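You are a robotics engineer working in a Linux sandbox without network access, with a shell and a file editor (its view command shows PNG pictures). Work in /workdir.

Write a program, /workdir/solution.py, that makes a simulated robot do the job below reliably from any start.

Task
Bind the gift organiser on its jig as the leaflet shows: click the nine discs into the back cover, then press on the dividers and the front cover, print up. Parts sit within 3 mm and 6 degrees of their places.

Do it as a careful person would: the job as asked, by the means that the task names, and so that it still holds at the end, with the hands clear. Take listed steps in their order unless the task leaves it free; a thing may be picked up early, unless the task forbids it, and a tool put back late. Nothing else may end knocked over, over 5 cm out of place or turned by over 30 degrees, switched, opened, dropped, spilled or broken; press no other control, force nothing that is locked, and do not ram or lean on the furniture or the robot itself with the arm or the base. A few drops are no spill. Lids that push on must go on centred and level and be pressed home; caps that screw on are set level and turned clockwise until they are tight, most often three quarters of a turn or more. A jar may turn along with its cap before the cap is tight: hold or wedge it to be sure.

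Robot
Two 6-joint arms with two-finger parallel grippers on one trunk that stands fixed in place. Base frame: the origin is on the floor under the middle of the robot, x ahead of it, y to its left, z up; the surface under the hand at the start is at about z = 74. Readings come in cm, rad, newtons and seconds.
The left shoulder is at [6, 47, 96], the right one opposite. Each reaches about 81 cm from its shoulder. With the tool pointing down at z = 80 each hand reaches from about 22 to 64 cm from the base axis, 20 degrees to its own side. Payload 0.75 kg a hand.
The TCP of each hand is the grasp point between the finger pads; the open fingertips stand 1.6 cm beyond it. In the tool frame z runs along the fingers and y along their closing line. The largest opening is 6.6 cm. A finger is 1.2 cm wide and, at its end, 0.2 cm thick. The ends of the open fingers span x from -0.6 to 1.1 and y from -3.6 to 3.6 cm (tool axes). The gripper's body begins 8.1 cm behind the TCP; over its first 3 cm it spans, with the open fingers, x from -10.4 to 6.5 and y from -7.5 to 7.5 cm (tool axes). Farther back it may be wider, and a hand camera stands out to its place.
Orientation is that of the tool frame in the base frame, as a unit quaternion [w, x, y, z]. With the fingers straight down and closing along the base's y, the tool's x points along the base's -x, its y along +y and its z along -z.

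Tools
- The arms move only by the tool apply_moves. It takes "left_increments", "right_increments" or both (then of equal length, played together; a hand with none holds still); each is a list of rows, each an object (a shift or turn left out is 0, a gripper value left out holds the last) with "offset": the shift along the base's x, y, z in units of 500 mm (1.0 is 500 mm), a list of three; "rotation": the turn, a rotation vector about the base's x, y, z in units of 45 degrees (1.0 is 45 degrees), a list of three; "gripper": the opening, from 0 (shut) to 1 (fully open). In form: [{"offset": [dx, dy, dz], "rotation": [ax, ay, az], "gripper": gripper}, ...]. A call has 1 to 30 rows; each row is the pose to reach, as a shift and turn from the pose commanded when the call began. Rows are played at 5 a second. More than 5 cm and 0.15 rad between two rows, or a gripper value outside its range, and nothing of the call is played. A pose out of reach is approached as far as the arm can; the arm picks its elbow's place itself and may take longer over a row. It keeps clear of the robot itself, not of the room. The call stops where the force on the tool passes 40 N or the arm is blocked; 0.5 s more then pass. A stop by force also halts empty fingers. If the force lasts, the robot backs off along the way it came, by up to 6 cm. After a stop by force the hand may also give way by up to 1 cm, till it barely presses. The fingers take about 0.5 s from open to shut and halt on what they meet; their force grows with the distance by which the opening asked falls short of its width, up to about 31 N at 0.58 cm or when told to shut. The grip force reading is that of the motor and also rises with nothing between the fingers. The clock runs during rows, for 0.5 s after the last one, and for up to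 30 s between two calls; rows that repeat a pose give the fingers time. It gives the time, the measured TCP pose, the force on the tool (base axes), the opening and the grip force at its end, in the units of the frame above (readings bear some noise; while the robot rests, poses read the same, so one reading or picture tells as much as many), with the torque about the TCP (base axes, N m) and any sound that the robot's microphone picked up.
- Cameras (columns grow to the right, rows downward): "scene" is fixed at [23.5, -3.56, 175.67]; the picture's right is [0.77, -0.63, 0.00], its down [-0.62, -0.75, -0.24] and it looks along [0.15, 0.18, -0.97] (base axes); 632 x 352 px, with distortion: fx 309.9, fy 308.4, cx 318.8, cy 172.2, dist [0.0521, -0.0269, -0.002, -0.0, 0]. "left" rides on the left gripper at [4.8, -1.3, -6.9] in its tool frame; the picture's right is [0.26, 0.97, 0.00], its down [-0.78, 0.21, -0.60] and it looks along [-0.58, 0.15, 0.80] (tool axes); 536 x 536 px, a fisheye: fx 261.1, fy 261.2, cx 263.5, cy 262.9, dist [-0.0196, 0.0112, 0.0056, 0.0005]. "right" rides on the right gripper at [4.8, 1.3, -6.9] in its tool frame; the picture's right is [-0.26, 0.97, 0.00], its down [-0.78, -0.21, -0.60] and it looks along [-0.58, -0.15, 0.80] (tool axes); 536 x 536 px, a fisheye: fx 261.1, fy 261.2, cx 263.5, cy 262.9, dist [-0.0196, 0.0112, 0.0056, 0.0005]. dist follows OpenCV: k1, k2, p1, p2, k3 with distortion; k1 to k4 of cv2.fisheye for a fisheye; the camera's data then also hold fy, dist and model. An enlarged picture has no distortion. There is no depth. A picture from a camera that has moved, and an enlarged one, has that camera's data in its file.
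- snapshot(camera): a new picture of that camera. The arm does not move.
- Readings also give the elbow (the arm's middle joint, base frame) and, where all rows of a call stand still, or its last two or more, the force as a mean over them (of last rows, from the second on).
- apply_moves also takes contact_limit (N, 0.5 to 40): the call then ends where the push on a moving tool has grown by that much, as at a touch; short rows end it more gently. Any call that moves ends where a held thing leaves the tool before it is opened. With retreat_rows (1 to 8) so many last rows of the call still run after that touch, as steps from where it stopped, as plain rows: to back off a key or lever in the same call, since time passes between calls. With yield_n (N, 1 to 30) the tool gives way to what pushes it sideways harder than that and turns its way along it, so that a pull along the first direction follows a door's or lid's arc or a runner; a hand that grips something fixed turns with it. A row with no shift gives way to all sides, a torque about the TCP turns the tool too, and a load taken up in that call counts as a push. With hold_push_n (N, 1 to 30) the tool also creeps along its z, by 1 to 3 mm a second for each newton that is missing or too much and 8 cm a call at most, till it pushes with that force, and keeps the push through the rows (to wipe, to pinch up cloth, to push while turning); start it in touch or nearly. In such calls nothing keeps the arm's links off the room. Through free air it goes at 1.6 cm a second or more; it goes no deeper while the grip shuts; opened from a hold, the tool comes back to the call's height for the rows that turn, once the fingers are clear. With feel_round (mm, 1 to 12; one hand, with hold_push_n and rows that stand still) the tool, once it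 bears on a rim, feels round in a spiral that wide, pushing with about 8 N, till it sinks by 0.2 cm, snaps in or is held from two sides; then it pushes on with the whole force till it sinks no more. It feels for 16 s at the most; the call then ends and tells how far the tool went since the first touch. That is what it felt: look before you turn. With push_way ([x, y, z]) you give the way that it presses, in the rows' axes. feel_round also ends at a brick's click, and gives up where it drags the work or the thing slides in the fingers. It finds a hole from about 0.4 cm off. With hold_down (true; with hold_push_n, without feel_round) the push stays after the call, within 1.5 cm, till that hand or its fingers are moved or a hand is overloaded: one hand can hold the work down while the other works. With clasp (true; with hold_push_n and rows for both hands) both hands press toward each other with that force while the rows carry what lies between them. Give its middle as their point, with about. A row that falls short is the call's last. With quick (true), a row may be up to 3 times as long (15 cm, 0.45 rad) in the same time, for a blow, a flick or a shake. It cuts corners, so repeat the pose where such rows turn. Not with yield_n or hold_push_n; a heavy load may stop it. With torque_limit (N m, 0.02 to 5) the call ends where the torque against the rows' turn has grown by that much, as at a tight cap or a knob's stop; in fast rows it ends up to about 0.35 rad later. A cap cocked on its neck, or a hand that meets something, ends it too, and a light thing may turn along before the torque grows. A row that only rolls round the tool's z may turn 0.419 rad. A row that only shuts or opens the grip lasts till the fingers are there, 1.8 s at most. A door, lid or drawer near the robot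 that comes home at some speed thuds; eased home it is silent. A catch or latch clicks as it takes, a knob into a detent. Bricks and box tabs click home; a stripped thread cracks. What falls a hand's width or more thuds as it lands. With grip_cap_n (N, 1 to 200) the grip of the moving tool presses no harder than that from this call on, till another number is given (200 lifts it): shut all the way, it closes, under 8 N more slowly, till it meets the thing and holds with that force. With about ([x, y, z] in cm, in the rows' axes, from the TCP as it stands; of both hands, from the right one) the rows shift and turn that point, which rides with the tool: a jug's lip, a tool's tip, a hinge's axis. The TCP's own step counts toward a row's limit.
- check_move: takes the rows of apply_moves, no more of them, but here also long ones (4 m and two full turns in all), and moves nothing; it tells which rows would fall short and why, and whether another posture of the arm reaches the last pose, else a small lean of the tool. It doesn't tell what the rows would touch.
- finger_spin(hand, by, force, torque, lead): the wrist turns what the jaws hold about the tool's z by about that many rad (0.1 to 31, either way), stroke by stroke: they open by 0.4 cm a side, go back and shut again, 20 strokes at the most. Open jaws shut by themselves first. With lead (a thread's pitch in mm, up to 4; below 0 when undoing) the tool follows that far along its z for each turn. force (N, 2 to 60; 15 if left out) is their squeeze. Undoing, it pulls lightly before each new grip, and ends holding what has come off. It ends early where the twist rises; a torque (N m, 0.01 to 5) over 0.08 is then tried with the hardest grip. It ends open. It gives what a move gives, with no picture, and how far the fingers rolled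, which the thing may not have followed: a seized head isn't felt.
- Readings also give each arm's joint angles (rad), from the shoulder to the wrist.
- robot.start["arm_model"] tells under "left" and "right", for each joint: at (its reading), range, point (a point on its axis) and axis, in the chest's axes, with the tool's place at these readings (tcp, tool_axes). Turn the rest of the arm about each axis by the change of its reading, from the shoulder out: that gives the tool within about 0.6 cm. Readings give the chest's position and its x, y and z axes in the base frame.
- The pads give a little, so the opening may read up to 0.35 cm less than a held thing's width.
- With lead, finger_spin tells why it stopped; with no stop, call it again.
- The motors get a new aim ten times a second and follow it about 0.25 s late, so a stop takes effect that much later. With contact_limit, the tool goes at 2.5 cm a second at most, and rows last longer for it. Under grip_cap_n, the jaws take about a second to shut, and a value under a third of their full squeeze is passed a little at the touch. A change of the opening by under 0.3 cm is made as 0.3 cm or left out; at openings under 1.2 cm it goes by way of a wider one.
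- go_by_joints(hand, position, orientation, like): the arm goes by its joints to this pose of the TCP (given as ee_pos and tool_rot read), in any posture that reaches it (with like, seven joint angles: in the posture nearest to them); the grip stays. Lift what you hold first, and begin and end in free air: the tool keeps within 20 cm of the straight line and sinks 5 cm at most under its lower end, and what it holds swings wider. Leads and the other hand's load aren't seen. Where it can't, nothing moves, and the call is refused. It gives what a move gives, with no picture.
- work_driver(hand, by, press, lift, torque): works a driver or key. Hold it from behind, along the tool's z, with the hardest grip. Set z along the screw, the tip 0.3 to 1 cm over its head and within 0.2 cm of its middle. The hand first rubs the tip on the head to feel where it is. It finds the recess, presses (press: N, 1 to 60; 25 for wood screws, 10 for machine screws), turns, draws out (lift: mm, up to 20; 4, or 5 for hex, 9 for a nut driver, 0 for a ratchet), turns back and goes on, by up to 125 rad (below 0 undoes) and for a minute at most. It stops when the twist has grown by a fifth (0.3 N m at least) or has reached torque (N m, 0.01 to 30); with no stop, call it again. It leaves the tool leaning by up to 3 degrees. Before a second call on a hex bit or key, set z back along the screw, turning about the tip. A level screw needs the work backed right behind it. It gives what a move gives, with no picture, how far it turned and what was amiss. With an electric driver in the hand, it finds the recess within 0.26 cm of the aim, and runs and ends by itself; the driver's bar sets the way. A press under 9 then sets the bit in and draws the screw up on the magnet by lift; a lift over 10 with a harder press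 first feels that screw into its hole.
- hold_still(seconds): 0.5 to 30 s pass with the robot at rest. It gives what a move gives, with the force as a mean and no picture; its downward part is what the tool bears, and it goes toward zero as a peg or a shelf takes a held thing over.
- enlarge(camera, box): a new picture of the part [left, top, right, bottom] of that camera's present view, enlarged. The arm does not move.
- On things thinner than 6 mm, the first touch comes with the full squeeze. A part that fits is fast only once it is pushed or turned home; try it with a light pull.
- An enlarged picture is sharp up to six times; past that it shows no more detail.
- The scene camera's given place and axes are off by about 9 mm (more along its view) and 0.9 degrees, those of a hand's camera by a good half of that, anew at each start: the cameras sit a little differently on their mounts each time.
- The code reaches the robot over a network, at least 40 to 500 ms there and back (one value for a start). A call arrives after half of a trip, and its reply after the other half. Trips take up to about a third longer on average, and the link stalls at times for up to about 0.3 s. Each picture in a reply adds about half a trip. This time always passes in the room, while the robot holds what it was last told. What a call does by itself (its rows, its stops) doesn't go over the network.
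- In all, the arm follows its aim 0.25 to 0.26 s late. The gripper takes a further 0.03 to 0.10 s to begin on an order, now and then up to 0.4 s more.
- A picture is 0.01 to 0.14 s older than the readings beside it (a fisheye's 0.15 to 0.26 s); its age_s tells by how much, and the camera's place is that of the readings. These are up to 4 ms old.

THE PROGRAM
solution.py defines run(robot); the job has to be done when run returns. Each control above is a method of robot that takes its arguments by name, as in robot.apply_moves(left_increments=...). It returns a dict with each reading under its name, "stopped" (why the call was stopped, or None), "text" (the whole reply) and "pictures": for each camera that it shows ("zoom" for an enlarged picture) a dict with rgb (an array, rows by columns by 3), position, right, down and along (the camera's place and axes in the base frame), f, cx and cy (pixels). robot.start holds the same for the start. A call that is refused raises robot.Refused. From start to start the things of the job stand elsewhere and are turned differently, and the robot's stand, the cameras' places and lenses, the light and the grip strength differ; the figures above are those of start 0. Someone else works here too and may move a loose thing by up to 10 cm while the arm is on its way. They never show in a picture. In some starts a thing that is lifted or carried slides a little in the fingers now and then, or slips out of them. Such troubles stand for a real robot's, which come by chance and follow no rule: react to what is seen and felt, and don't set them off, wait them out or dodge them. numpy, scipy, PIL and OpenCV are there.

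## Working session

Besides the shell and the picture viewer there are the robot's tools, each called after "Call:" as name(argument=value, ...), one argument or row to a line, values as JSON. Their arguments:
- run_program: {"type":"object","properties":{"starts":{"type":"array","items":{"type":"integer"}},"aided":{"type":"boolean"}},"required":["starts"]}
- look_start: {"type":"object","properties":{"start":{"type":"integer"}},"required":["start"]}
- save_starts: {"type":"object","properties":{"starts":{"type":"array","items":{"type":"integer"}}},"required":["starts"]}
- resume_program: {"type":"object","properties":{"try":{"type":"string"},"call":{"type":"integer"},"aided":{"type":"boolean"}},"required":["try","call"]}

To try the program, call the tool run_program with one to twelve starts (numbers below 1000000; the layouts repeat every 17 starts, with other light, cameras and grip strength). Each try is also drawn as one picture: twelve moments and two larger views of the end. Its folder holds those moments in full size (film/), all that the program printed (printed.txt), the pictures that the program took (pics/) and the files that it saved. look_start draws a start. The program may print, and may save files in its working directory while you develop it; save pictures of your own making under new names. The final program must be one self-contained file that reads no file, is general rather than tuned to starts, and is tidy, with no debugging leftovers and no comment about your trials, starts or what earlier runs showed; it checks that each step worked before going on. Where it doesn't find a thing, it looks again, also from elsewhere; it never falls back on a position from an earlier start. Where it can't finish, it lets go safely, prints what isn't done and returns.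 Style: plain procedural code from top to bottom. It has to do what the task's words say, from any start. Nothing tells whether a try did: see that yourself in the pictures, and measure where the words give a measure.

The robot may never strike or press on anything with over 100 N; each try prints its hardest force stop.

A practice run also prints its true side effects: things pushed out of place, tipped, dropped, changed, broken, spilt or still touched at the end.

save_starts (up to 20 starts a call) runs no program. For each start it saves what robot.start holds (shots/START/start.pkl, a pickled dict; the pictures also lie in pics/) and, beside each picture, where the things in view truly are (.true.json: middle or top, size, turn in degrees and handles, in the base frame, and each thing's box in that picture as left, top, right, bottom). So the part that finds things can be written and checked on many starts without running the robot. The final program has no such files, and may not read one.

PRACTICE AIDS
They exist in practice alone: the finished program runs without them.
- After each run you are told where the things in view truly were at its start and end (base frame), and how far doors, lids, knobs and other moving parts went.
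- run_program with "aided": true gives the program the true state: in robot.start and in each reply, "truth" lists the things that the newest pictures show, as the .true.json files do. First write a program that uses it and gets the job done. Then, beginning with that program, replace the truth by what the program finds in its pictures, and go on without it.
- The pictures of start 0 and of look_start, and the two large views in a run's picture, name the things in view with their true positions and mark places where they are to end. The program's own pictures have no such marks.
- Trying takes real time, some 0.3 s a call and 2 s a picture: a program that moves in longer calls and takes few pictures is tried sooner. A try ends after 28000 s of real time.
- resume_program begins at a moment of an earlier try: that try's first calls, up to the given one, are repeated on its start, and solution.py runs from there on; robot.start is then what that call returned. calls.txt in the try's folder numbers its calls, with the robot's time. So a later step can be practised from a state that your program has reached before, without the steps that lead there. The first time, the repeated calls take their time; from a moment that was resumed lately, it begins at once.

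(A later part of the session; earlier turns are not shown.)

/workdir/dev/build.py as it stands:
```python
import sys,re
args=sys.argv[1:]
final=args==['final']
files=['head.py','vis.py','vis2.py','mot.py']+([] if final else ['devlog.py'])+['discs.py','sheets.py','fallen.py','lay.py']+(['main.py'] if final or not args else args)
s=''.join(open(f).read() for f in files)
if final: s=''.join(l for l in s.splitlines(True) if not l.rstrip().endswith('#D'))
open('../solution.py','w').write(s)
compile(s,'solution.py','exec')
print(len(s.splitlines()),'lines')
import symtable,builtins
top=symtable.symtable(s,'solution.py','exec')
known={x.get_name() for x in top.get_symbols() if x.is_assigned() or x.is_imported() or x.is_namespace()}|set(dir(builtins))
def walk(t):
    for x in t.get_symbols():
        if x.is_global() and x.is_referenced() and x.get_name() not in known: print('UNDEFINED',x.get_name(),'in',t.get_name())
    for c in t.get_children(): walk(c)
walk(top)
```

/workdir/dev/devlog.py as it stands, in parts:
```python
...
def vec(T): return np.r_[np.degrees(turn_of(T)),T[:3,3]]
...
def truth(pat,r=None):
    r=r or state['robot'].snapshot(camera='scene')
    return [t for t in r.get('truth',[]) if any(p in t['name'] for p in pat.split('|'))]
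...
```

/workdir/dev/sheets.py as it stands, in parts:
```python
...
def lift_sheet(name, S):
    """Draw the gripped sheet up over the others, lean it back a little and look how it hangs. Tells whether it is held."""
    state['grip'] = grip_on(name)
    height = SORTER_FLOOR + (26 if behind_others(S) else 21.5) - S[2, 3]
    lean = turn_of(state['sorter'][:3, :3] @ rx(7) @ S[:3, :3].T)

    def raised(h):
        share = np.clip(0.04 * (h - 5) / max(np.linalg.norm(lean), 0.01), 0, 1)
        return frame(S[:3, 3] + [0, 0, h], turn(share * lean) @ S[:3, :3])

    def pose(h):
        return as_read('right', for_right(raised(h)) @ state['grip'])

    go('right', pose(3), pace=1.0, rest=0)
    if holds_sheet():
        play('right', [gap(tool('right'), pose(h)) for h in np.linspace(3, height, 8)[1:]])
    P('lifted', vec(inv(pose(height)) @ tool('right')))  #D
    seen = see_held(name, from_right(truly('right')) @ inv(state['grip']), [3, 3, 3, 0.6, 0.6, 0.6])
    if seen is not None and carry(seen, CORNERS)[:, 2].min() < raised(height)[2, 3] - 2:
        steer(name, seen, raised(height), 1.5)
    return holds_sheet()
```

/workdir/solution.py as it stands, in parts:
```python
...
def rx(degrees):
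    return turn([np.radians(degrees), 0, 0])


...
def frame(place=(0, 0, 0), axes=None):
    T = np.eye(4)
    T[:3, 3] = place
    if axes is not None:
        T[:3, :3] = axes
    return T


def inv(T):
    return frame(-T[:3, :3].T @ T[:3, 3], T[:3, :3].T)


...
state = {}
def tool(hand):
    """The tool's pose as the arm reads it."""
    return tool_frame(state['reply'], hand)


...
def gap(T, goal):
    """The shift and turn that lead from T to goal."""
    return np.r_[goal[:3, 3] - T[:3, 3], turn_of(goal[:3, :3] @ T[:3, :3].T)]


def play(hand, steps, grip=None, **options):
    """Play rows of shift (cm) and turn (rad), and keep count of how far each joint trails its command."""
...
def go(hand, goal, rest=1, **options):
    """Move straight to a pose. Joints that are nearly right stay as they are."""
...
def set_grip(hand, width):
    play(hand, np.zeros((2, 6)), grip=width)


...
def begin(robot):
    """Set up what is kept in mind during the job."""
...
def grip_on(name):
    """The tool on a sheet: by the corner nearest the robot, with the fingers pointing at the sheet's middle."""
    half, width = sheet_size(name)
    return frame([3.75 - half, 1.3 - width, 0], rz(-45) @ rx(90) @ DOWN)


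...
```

View /tmp/lifts2.png

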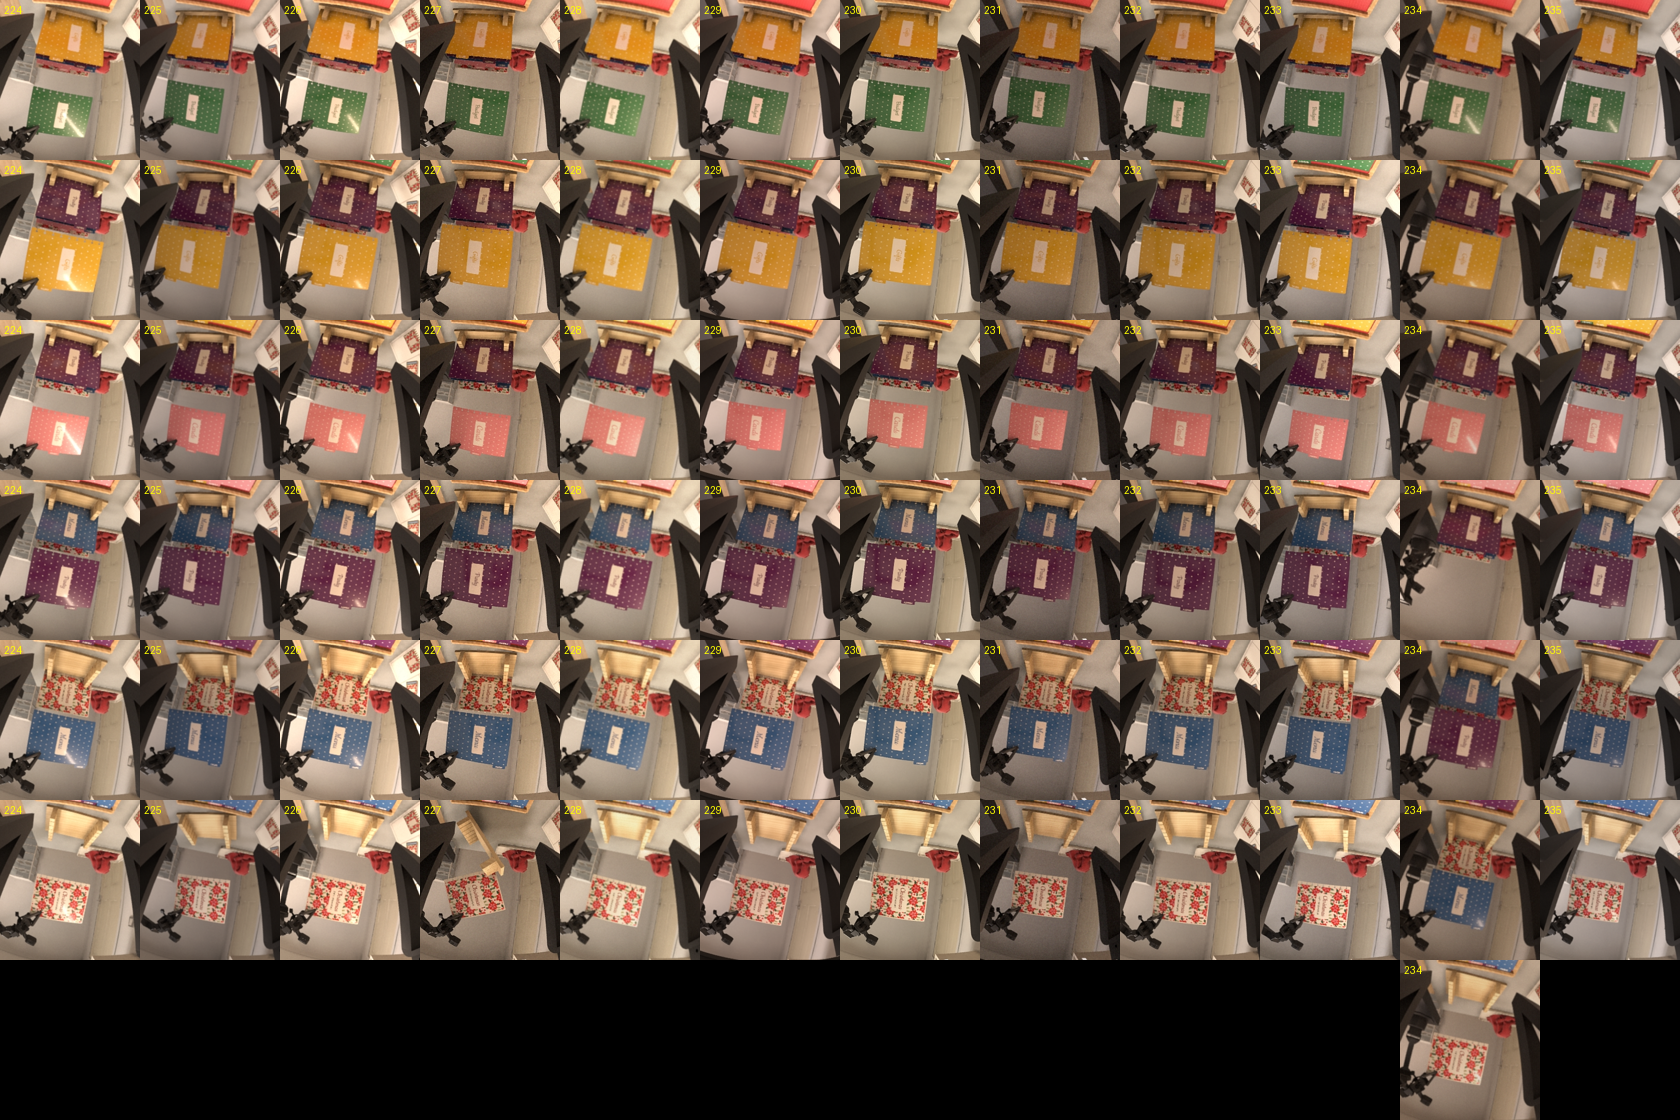

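```bash
cd /workdir; cat dev/mot.py; sed -n '/^def sorter_stays/,/^def /p;/^def grip_on/,/^def /p;/^def in_slot/,/^def /p;/^def see_corner/,/^def /p' dev/sheets.py; cat dev/devlog.py
```

```text
# ---------------------------------------------------------------- moving the arms

HANDS = ('left', 'right')
DOWN = np.diag([-1.0, 1.0, -1.0])
JOINTS = [0, 1, 3, 4, 5, 6]
SLACK = np.array([0.001, 0.017, 0.005, 0.001, 0.002, 0.0015])
CREEP_TIME = 20
state = {}


def tool(hand):
    """The tool's pose as the arm reads it."""
    return tool_frame(state['reply'], hand)


def joints(hand):
    return np.array(state['reply'][hand + '_joint angles'])[JOINTS]


def push(hand):
    """The upward force on the tool."""
    return state['reply'][hand + '_contact_force'][2]


def opening(hand):
    return state['reply'][hand + '_width']


def jacobian(hand):
    arm = state['robot'].start['arm_model'][hand]
    T, points, axes = np.eye(4), [], []
    for j, angle in zip(JOINTS, joints(hand)):
        point, axis = np.array(arm['point'][j]), np.array(arm['axis'][j])
        points.append(carry(T, point))
        axes.append(T[:3, :3] @ axis)
        T = T @ frame(point, turn(axis * (angle - arm['at'][j]))) @ frame(-point)
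    return np.vstack([np.cross(axes, carry(T, arm['tcp']) - np.array(points)).T, np.array(axes).T])


def gap(T, goal):
    """The shift and turn that lead from T to goal."""
    return np.r_[goal[:3, 3] - T[:3, 3], turn_of(goal[:3, :3] @ T[:3, :3].T)]


def play(hand, steps, grip=None, **options):
    """Play rows of shift (cm) and turn (rad), and keep count of how far each joint trails its command."""
    rows = [{'offset': (s[:3] / 50).tolist(), 'rotation': (s[3:] / (np.pi / 4)).tolist()} for s in np.array(steps, float)]
    if grip is not None:
        for row, width in zip(rows, np.atleast_1d(grip)):
            row['gripper'] = float(np.clip(width / 6.6, 0, 1))
    before, J = joints(hand), jacobian(hand)
    reply = state['robot'].apply_moves(**{hand + '_increments': rows}, **options)
    idle = HANDS[hand == 'left']
    state['trail'][idle] *= np.exp((state['reply']['clock'] - reply['clock']) / CREEP_TIME)
    state['reply'] = reply
    state['snaps'] += 'snap' in reply['text']
    moved = joints(hand) - before
    early, late = np.linalg.solve(J, steps[-1]), np.linalg.solve(jacobian(hand), steps[-1])
    trail = np.where(np.abs(moved) > 0.006, np.sign(moved) * SLACK, state['trail'][hand] + (early + late) / 2 - moved)
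    turned_back = (early * late < 0) & (np.abs(late - early) > 4 * SLACK)
    way_back = np.sign(late) * late ** 2 / np.maximum(2 * np.abs(late - early), 1e-6)
    state['trail'][hand] = np.clip(np.where(turned_back, np.sign(early) * SLACK + way_back, trail), -SLACK, SLACK)
    if reply['stopped']:
        state['trail'][hand] = np.zeros(6)
    LOG(hand, steps, grip, options, reply, (early + late) / 2, moved)  #D
    return reply


def shift(hand, step, pace=3.5, rest=0, lead=np.zeros(6), **options):
    """One straight move by a shift and turn, eased at both ends; lead is added from the first row on."""
    step = np.r_[step, np.zeros(6 - len(step))]
    n = int(max(1, np.ceil(np.linalg.norm(step[:3]) / pace), np.ceil(np.linalg.norm(step[3:]) / 0.11)))
    if n + rest > 29:
        shift(hand, step / 2, pace, 0, lead, **options)
        return shift(hand, step / 2, pace, rest, **options)
    t = np.arange(0 if lead.any() else 1, n + 1) / n
    t -= 0.25 * np.sin(2 * np.pi * t) / (2 * np.pi)
    return play(hand, lead + np.outer(np.r_[t, np.ones(rest)], step), **options)


def loosen(hand, turns):
    """The extra command that the joints need to come loose from their friction for these turns."""
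    return jacobian(hand) @ np.where(turns != 0, np.sign(turns) * SLACK - state['trail'][hand], 0)


def go(hand, goal, rest=1, **options):
    """Move straight to a pose. Joints that are nearly right stay as they are."""
    step = gap(tool(hand), goal)
    J = jacobian(hand)
    turns = np.linalg.solve(J, step)
    turns[np.abs(turns) * np.maximum(np.linalg.norm(J[:3], axis=0), 10) < 0.08] = 0
    return shift(hand, J @ turns, rest=rest, lead=loosen(hand, turns), **options)


def trim(hand, goal, within, tries=6):
    """Bring the fingertips sideways to a pose with the wrist, whose joints move most finely.

    within: the distances allowed along the tool's x and y."""
    for n in range(tries + 1):
        across = tool(hand)[:3, :2]
        miss = gap(tool(hand), goal)[:3] @ across
        if (np.abs(miss) < within).all() or n == tries:
            return (np.abs(miss) < within).all()
        if np.linalg.norm(miss) > 0.45:
            go(hand, goal, rest=2)
        else:
            turns = np.zeros(6)
            turns[3:5] = 0.8 * np.linalg.solve(across.T @ jacobian(hand)[:3, 3:5], miss)
            turns[np.abs(turns) < 0.0008] = 0
            shift(hand, jacobian(hand) @ turns + loosen(hand, turns), rest=2)


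def height_over(hand, goal):
    return tool(hand)[2, 3] - goal[2, 3]


def come_down(hand, goal, heights):
    """Descend toward a pose by stages, each of which puts right what the last one missed. It never turns back up."""
    for height in heights:
        if height_over(hand, goal) > height + 0.2:
            go(hand, above(goal, height), rest=2, pace=1.2)


def sink(hand, goal, height):
    """Descend a last short way, with the wrist alone keeping the fingertips over the pose."""
    miss, J = gap(tool(hand), above(goal, height)), jacobian(hand)
    turns = np.linalg.solve(J, [0, 0, min(miss[2], -0.1), 0, 0, 0])
    turns[3:5] += 0.8 * np.linalg.solve(J[:2, 3:5], np.clip(miss[:2], -0.4, 0.4))
    shift(hand, J @ turns, pace=0.3, rest=2, lead=loosen(hand, turns))


def lean_on(hand, force, step):
    """Push down till something clicks or the force is reached. Returns how far the command then lies too deep."""
    snaps, aim = state['snaps'], tool(hand)[2, 3]
    for _ in range(14):
        if state['snaps'] > snaps or push(hand) > force:
            break
        if shift(hand, [0, 0, -step], pace=0.25, rest=2)['stopped']:
            return 0
        aim -= step
    return tool(hand)[2, 3] - aim


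def set_grip(hand, width):
    play(hand, np.zeros((2, 6)), grip=width)


# ---------------------------------------------------------------- looking

def look(hand):
    """A picture from a hand's camera, and the transform from the world to that camera's true axes."""
    pic = state['robot'].snapshot(camera=hand)['pictures'][hand]
    read = camera_frame(pic) @ state['nominal'][hand]
    return pic, state['mount'][hand] @ inv(frame(read[:3, 3], state['skew'][hand] @ read[:3, :3]))


def as_read(hand, T):
    """What the arm has to read for the tool to be truly at T."""
    return frame(T[:3, 3], state['skew'][hand].T @ T[:3, :3])


def truly(hand):
    T = tool(hand)
    return frame(T[:3, 3], state['skew'][hand] @ T[:3, :3])


def above(T, height):
    return frame([0, 0, height]) @ T


def begin(robot):
    """Set up what is kept in mind during the job."""
    state.clear()
    state.update(
        robot=robot, reply=robot.start,
        snaps=0,                                    # clicks heard
        trail={h: np.zeros(6) for h in HANDS},      # how far each joint lags its command
        skew={h: np.eye(3) for h in HANDS},         # how each hand is truly turned against its reading
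        nominal={}, mount={},                       # each tool in its camera's axes, as given and as measured
        clear={h: 0 for h in HANDS},                # how well the mount was measured
        offset=np.zeros(3),                         # the right arm's readings against the left one's
        watched=np.eye(4),                          # the last correction of the watching camera
        full=list(range(9)), seated=[],             # discs in the holder and in the jig
        sorter=None, slots={}, bound=[],            # the sorter's pose, the sheets in it and those on the discs
        drawn=None, grip=np.eye(4))                 # the slot of the sheet in work, and the fingers' place on it
def in_slot(sorter, slot):
    return sorter @ frame([0, 0, -slot * SLOT_PITCH])


def upright(S):
def grip_on(name):
    """The tool on a sheet: by the corner nearest the robot, with the fingers pointing at the sheet's middle."""
    half, width = sheet_size(name)
    return frame([3.75 - half, 1.3 - width, 0], rz(-45) @ rx(90) @ DOWN)


def for_right(T):
def see_corner(slot):
    """Measure the sorter with the right camera. Returns the pose of the sheet in this slot, or None."""
    pic, C = look('right')
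    guess, p = for_right(state['sorter']), tool('right')[:3, 3]
    pivot = carry(inv(guess), p)

    def model(slots):
        return np.vstack([rim_outline(state['slots'][k], k, eye_of(C @ guess), k == min(state['slots'])) for k in slots])

    near = [k for k in state['slots'] if abs(k - slot + 0.5) < 4]
    spread = np.array([1.5, 1.5, 1.5, 0.5, 0.3, 0.5] if state['bound'] else [3, 3, 3, 0.8, 0.5, 0.8])
    start, _ = search_pose(pic, C @ guess, model(near)[::2], spread, pivot, 4000)
    T, _ = fit_outline([(pic, C)], model(near), guess, spread, [4, 3, 2, 2], pivot, inv(C) @ start)
    S, own = fit_outline([(pic, C)], model([slot]), T, [1, 0.1, 0.1, 0.02, 0.02, 0.05], [8, 5, 3, 2],
                         (0, 0, -slot * SLOT_PITCH))
    P('corner', vec(frame(-pivot) @ inv(guess) @ T @ frame(pivot)), _.mean(), 'lean', vec(inv(T) @ S)[0], own.mean())  #D
    save('corner', (pic, C, guess, T, S, model(near), model([slot]), dict(state['slots']), slot, pivot))  #D
    if own.mean() < 0.3:
        return None
    E = guess[:3, :3] @ T[:3, :3].T
    level = frame(p, E) @ frame(-p)
    state['skew']['right'] = E @ state['skew']['right']
    state['offset'] = state['offset'] + (level @ T)[:3, 3] - guess[:3, 3]
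    return from_right(in_slot(level @ S, slot))


def holds_sheet():
def sorter_stays():
    before = state['sorter']
    return see_sorter(glance()) and np.abs(carry(before, CORNERS) - carry(state['sorter'], CORNERS)).max() < 1.5


def jaws_for(slot):

import pickle
np.set_printoptions(precision=2, suppress=True, linewidth=170)
LOGF=open('log.txt','w'); NCALL=[0]
def P(*a): print(*a,file=LOGF,flush=True)
CALLS=[]
def LOG(hand,steps,grip,options,r,asked,moved):
    CALLS.append((hand,asked,moved,r[hand+'_contact_force']))
    extra=[l for l in r['text'].split('\n') if not l.startswith(('clock','left','right','chest','truth'))]
    P('  ',r['clock'],hand[0],np.array(steps[-1])[:3],len(steps),'' if grip is None else 'g%.1f'%np.atleast_1d(grip)[-1],options or '','p',np.array(r[hand+'_ee_pos']),'F',r[hand+'_contact_force'],'w',r[hand+'_width'],r[hand+'_gripper_force'],' | '.join(extra)[:300])
def vec(T): return np.r_[np.degrees(turn_of(T)),T[:3,3]]
SAVED={}
def save(name,obj):
    n=SAVED[name]=SAVED.get(name,-1)+1
    strip=lambda o: {k:v for k,v in o.items() if k!='float'} if isinstance(o,dict) else o
    pickle.dump(tuple(map(strip,obj)) if isinstance(obj,tuple) else obj,open('%s%d.pkl'%(name,n),'wb'))
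def save_state(name='state'): save(name,{k:v for k,v in state.items() if k not in('robot','reply')})
def truth(pat,r=None):
    r=r or state['robot'].snapshot(camera='scene')
    return [t for t in r.get('truth',[]) if any(p in t['name'] for p in pat.split('|'))]
def ptruth(pat,r=None):
    if "truth" not in state["robot"].start: return
    for t in truth(pat,r): P('   T',t['name'],t.get('centre'),t.get('yaw'),t.get('tilt'),t.get('foot_top_z'))
def zoom_at(cam,pic,C,p,half):
    u,v=pixels(pic,carry(C,p)); return state['robot'].enlarge(camera=cam,box=[int(u-half),int(v-half),int(u+half),int(v+half)])
```

```bash
cd /workdir/dev; cat > e40.py <<'E'

BEGIN = 5
def run(robot):
    begin(robot)
    state['reply'] = robot.hold_still(seconds=0.5)
    G = grip_on('floral')
    S = tool('right') @ inv(G)
    set_grip('right', 0)
    def raised(h):
        share = np.clip(0.04 * (h - BEGIN) / 0.143, 0, 1)
        return frame(S[:3, 3] + [0, 0, h], S[:3, :3] @ rx(8.2 * share))
    def show(tag):
        r = state['reply']
        print(tag, vec(inv(S) @ tool('right') @ inv(G)), r['right_contact_force'], [(t['name'][:6], t.get('centre'), t.get('yaw'), t.get('tilt'), t.get('foot_top_z')) for t in truth('floral|sorter', robot.snapshot(camera='left'))])
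    show('gripped')
    go('right', raised(3) @ G, pace=1.0, rest=0)
    show('3')
    play('right', [gap(tool('right'), raised(h) @ G) for h in np.linspace(3, 21.5, 8)[1:]])
    show('up')
E
python3 build.py main.py e40.py; tail -3 ../solution.py
```

```text
1668 lines
    show('3')
    play('right', [gap(tool('right'), raised(h) @ G) for h in np.linspace(3, 21.5, 8)[1:]])
    show('up')
```

Call:
resume_program(
  try="055_start227",
  call=536,
  aided=true,
)

```text
start 227: the program ran to its end; ended at 864 s after 7 calls; force stops 0; side effects: sheet sorter tipped; pl front is still touched; picture: runs/056_start227/film.png
truly, at the start (base frame, cm): gold binding disc middle [35.2, 37.6, 76.3], turned -87.0 degrees; gold binding disc middle [35.4, 32.4, 76.3], turned -87.0 degrees; gold binding disc middle [35.7, 27.2, 76.3], turned -87.0 degrees; gold binding disc middle [42.2, 38.0, 76.3], turned -87.0 degrees; gold binding disc middle [42.4, 32.8, 76.3], turned -87.0 degrees; gold binding disc middle [42.7, 27.6, 76.3], turned -87.0 degrees; gold binding disc middle [49.2, 38.3, 76.3], turned -87.0 degrees; gold binding disc middle [49.4, 33.1, 76.3], turned -87.0 degrees; gold binding disc middle [49.7, 27.9, 76.3], turned -87.0 degrees; green budget divider middle [38.9, -20.4, 84.7], turned 97.0 degrees; yellow gifts divider middle [37.8, -11.5, 84.7], turned 97.0 degrees; pink cards divider middle [39.3, -23.4, 84.7], turned 97.0 degrees; purple party divider middle [38.2, -14.5, 84.7], turned 97.0 degrees; blue menu divider middle [38.5, -17.5, 84.7], turned 97.0 degrees; floral front cover middle [39.7, -26.5, 84.7], turned -83.0 degrees; red check back cover middle [39.4, 7.8, 76.7], turned -90.0 degrees
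truly, at the end (base frame, cm): gold binding disc middle [44.5, 17.8, 77.2], turned -91.0 degrees; gold binding disc middle [36.9, 17.8, 77.2], turned -90.0 degrees; gold binding disc middle [29.2, 17.9, 77.2], turned -90.0 degrees; gold binding disc middle [47.0, 17.8, 77.2], turned -89.0 degrees; gold binding disc middle [39.4, 17.8, 77.2], turned -89.0 degrees; gold binding disc middle [31.8, 17.9, 77.2], turned -90.0 degrees; gold binding disc middle [49.6, 17.8, 77.2], turned -90.0 degrees; gold binding disc middle [41.9, 17.8, 77.2], turned -90.0 degrees; gold binding disc middle [34.3, 17.9, 77.2], turned -91.0 degrees; green budget divider middle [39.4, 7.8, 76.8], turned -90.0 degrees; yellow gifts divider middle [39.4, 7.8, 77.0], turned -90.0 degrees; pink cards divider middle [39.3, 7.8, 77.2], turned -90.0 degrees; purple party divider middle [39.4, 7.8, 77.4], turned -90.0 degrees; blue menu divider middle [39.4, 7.8, 77.5], turned -90.0 degrees; floral front cover middle [38.5, -28.0, 105.4], turned -20.0 degrees; red check back cover middle [39.4, 7.8, 76.7], turned -90.0 degrees
gripped [-0.2  -0.54  0.12  0.01  0.03  0.08] [-4.7, -6.4, 0.5] [('floral', [40.2, -27.4, 84.7], -81.0, 89, [75.2, 94.2]), ('sheet ', [39.0, -19.9, 77.1], -83.0, 0, [74.0, 80.2])]
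3 [-0.27  0.23  0.12  0.18 -2.54 -0.21] [1.0, -1.5, -10.0] [('floral', [40.1, -27.6, 87.1], -35.0, 88, [77.2, 97.1]), ('sheet ', [38.8, -19.9, 77.1], -85.0, 0, [74.0, 80.2])]
up [  8.3   -0.27   0.31   1.16 -21.39   0.48] [-3.7, -2.7, -13.4] [('floral', [38.5, -28.0, 105.4], -20.0, 82, [93.0, 117.7])]
```

```bash
cd /workdir/dev; cat > e41.py <<'E'

BEGIN = 50
def run(robot):
    begin(robot)
    state['reply'] = robot.hold_still(seconds=0.5)
    G = grip_on('floral')
    S = tool('right') @ inv(G)
    set_grip('right', 0)
    def raised(h):
        share = np.clip(0.04 * (h - BEGIN) / 0.143, 0, 1)
        return frame(S[:3, 3] + [0, 0, h], S[:3, :3] @ rx(8.2 * share))
    def show(tag):
        r = state['reply']
        print(tag, vec(inv(S) @ tool('right') @ inv(G)), r['right_contact_force'], r['right_moment'], [(t['name'][:6], t.get('centre'), t.get('yaw'), t.get('tilt'), t.get('foot_top_z')) for t in truth('floral|sorter', robot.snapshot(camera='left'))])
    show('gripped')
    go('right', raised(3) @ G, pace=1.0, rest=0)
    show('3')
    for h in (4.5, 6, 7.5, 9, 11):
        play('right', [gap(tool('right'), raised(h) @ G)])
        show(h)
E
python3 build.py main.py e41.py
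```

```text
1669 lines
```

Call:
resume_program(
  try="055_start227",
  call=536,
  aided=true,
)

```text
start 227: the program ran to its end; ended at 868 s after 15 calls; force stops 0; side effects: pl front is still touched; picture: runs/057_start227/film.png
truly, at the start (base frame, cm): gold binding disc middle [35.2, 37.6, 76.3], turned -87.0 degrees; gold binding disc middle [35.4, 32.4, 76.3], turned -87.0 degrees; gold binding disc middle [35.7, 27.2, 76.3], turned -87.0 degrees; gold binding disc middle [42.2, 38.0, 76.3], turned -87.0 degrees; gold binding disc middle [42.4, 32.8, 76.3], turned -87.0 degrees; gold binding disc middle [42.7, 27.6, 76.3], turned -87.0 degrees; gold binding disc middle [49.2, 38.3, 76.3], turned -87.0 degrees; gold binding disc middle [49.4, 33.1, 76.3], turned -87.0 degrees; gold binding disc middle [49.7, 27.9, 76.3], turned -87.0 degrees; green budget divider middle [38.9, -20.4, 84.7], turned 97.0 degrees; yellow gifts divider middle [37.8, -11.5, 84.7], turned 97.0 degrees; pink cards divider middle [39.3, -23.4, 84.7], turned 97.0 degrees; purple party divider middle [38.2, -14.5, 84.7], turned 97.0 degrees; blue menu divider middle [38.5, -17.5, 84.7], turned 97.0 degrees; floral front cover middle [39.7, -26.5, 84.7], turned -83.0 degrees; red check back cover middle [39.4, 7.8, 76.7], turned -90.0 degrees
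truly, at the end (base frame, cm): gold binding disc middle [44.5, 17.8, 77.2], turned -91.0 degrees; gold binding disc middle [36.9, 17.8, 77.2], turned -90.0 degrees; gold binding disc middle [29.2, 17.9, 77.2], turned -90.0 degrees; gold binding disc middle [47.0, 17.8, 77.2], turned -89.0 degrees; gold binding disc middle [39.4, 17.8, 77.2], turned -89.0 degrees; gold binding disc middle [31.8, 17.9, 77.2], turned -90.0 degrees; gold binding disc middle [49.6, 17.8, 77.2], turned -90.0 degrees; gold binding disc middle [41.9, 17.8, 77.2], turned -90.0 degrees; gold binding disc middle [34.3, 17.9, 77.2], turned -91.0 degrees; green budget divider middle [39.4, 7.8, 76.8], turned -90.0 degrees; yellow gifts divider middle [39.4, 7.8, 77.0], turned -90.0 degrees; pink cards divider middle [39.3, 7.8, 77.2], turned -90.0 degrees; purple party divider middle [39.4, 7.8, 77.4], turned -90.0 degrees; blue menu divider middle [39.4, 7.8, 77.5], turned -90.0 degrees; floral front cover middle [40.1, -26.7, 95.9], turned -63.0 degrees; red check back cover middle [39.4, 7.8, 76.7], turned -90.0 degrees
gripped [-0.16 -0.43  0.12  0.02  0.02  0.08] [-4.3, -4.3, -0.2] [-0.42, 0.03, 0.1] [('floral', [40.2, -27.4, 84.7], -81.0, 89, [75.2, 94.2]), ('sheet ', [39.0, -19.9, 77.1], -83.0, 0, [74.0, 80.2])]
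3 [-0.31  0.12  0.23  0.1  -2.54 -0.18] [1.6, -1.8, -10.1] [-0.04, 0.03, 0.21] [('floral', [40.0, -27.6, 87.1], -33.0, 88, [77.2, 97.1]), ('sheet ', [38.8, -19.9, 77.1], -85.0, 0, [74.0, 80.2])]
4.5 [ 0.07  0.21 -0.26  0.46 -4.54  0.01] [2.5, -1.7, -9.9] [-0.1, -0.02, 0.21] [('floral', [40.2, -27.4, 89.2], -41.0, 88, [79.3, 99.1]), ('sheet ', [38.8, -19.7, 77.1], -85.0, 0, [74.0, 80.2])]
6 [ 0.71 -0.04 -0.2   0.35 -6.19  0.41] [0.8, -1.2, -9.2] [0.18, -0.08, 0.28] [('floral', [39.9, -26.6, 90.9], -61.0, 85, [81.0, 100.8]), ('sheet ', [38.8, -19.6, 77.1], -85.0, 0, [74.0, 80.2])]
7.5 [-0.14 -0.07  0.11  0.25 -7.37  0.01] [1.0, -1.3, -9.4] [0.17, -0.09, 0.32] [('floral', [39.9, -26.8, 92.1], -54.0, 86, [82.2, 102.1]), ('sheet ', [38.8, -19.6, 77.1], -85.0, 0, [74.0, 80.2])]
9 [-0.14 -0.07  0.11  0.35 -9.05 -0.  ] [0.2, 0.9, -8.8] [0.21, -0.11, 0.21] [('floral', [39.9, -26.7, 93.8], -55.0, 86, [83.9, 103.7]), ('sheet ', [38.8, -19.6, 77.1], -85.0, 0, [74.0, 80.2])]
11 [  0.22   0.27  -0.17   0.61 -11.05  -0.02] [0.9, 0.6, -8.8] [0.2, -0.16, 0.24] [('floral', [40.0, -26.7, 95.9], -63.0, 86, [86.1, 105.7])]
```

```bash
cd /workdir/dev; sed -i 's/^BEGIN = 5/BEGIN = 8.5/' e40.py; python3 build.py main.py e40.py
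```

```text
1668 lines
```

Call:
resume_program(
  try="055_start227",
  call=536,
  aided=true,
)

```text
start 227: the program ran to its end; ended at 864 s after 7 calls; force stops 0; side effects: pl front is still touched; picture: runs/058_start227/film.png
truly, at the start (base frame, cm): gold binding disc middle [35.2, 37.6, 76.3], turned -87.0 degrees; gold binding disc middle [35.4, 32.4, 76.3], turned -87.0 degrees; gold binding disc middle [35.7, 27.2, 76.3], turned -87.0 degrees; gold binding disc middle [42.2, 38.0, 76.3], turned -87.0 degrees; gold binding disc middle [42.4, 32.8, 76.3], turned -87.0 degrees; gold binding disc middle [42.7, 27.6, 76.3], turned -87.0 degrees; gold binding disc middle [49.2, 38.3, 76.3], turned -87.0 degrees; gold binding disc middle [49.4, 33.1, 76.3], turned -87.0 degrees; gold binding disc middle [49.7, 27.9, 76.3], turned -87.0 degrees; green budget divider middle [38.9, -20.4, 84.7], turned 97.0 degrees; yellow gifts divider middle [37.8, -11.5, 84.7], turned 97.0 degrees; pink cards divider middle [39.3, -23.4, 84.7], turned 97.0 degrees; purple party divider middle [38.2, -14.5, 84.7], turned 97.0 degrees; blue menu divider middle [38.5, -17.5, 84.7], turned 97.0 degrees; floral front cover middle [39.7, -26.5, 84.7], turned -83.0 degrees; red check back cover middle [39.4, 7.8, 76.7], turned -90.0 degrees
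truly, at the end (base frame, cm): gold binding disc middle [44.5, 17.8, 77.2], turned -91.0 degrees; gold binding disc middle [36.9, 17.8, 77.2], turned -90.0 degrees; gold binding disc middle [29.2, 17.9, 77.2], turned -90.0 degrees; gold binding disc middle [47.0, 17.8, 77.2], turned -89.0 degrees; gold binding disc middle [39.4, 17.8, 77.2], turned -89.0 degrees; gold binding disc middle [31.8, 17.9, 77.2], turned -90.0 degrees; gold binding disc middle [49.6, 17.8, 77.2], turned -90.0 degrees; gold binding disc middle [41.9, 17.8, 77.2], turned -90.0 degrees; gold binding disc middle [34.3, 17.9, 77.2], turned -91.0 degrees; green budget divider middle [39.4, 7.8, 76.8], turned -90.0 degrees; yellow gifts divider middle [39.4, 7.8, 77.0], turned -90.0 degrees; pink cards divider middle [39.3, 7.8, 77.2], turned -90.0 degrees; purple party divider middle [39.4, 7.8, 77.4], turned -90.0 degrees; blue menu divider middle [39.4, 7.8, 77.5], turned -90.0 degrees; floral front cover middle [40.6, -26.9, 107.8], turned -82.0 degrees; red check back cover middle [39.4, 7.8, 76.7], turned -90.0 degrees
gripped [-0.16 -0.43  0.12  0.02  0.02  0.08] [-4.3, -4.3, -0.2] [('floral', [40.2, -27.4, 84.7], -81.0, 89, [75.2, 94.2]), ('sheet ', [39.0, -19.9, 77.1], -83.0, 0, [74.0, 80.2])]
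3 [-0.21  0.34  0.38  0.09 -2.49 -0.16] [1.7, -2.2, -9.9] [('floral', [40.0, -27.6, 87.1], -25.0, 88, [77.0, 97.2]), ('sheet ', [38.7, -20.0, 77.1], -85.0, 0, [74.0, 80.2])]
up [  9.48   0.1   -0.95   1.52 -22.24   0.79] [-1.7, -2.3, -8.9] [('floral', [40.6, -26.9, 107.8], -82.0, 76, [98.5, 117.0])]
```

```bash
cd /workdir/dev; python3 - <<'E'
s=open('sheets.py').read()
a='''    """Draw the gripped sheet up over the others, lean it back a little and look how it hangs. Tells whether it is held."""
    state['grip'] = grip_on(name)
'''
b='''    """Draw the gripped sheet up over the others, lean it back a little and look how it hangs. Tells whether it is held.

    The last one leans only when it is well out of its slit: wedged there, it would take the empty sorter along."""
    state['grip'] = grip_on(name)
    straight = 5 if state['slots'] else 8.5
'''
assert s.count(a)==1 and s.count('0.04 * (h - 5)')==1
open('sheets.py','w').write(s.replace(a,b).replace('0.04 * (h - 5)','0.04 * (h - straight)'))
E
python3 build.py final; cp ../solution.py final_b.py; diff final_a.py final_b.py; cd ..; python3 -c "import solution; print('ok')"
```

```text
1585 lines
1139c1139,1141
<     """Draw the gripped sheet up over the others, lean it back a little and look how it hangs. Tells whether it is held."""
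---
>     """Draw the gripped sheet up over the others, lean it back a little and look how it hangs. Tells whether it is held.
> 
>     The last one leans only when it is well out of its slit: wedged there, it would take the empty sorter along."""
1140a1143
>     straight = 5 if state['slots'] else 8.5
1145c1148
<         share = np.clip(0.04 * (h - 5) / max(np.linalg.norm(lean), 0.01), 0, 1)
---
>         share = np.clip(0.04 * (h - straight) / max(np.linalg.norm(lean), 0.01), 0, 1)
ok
```

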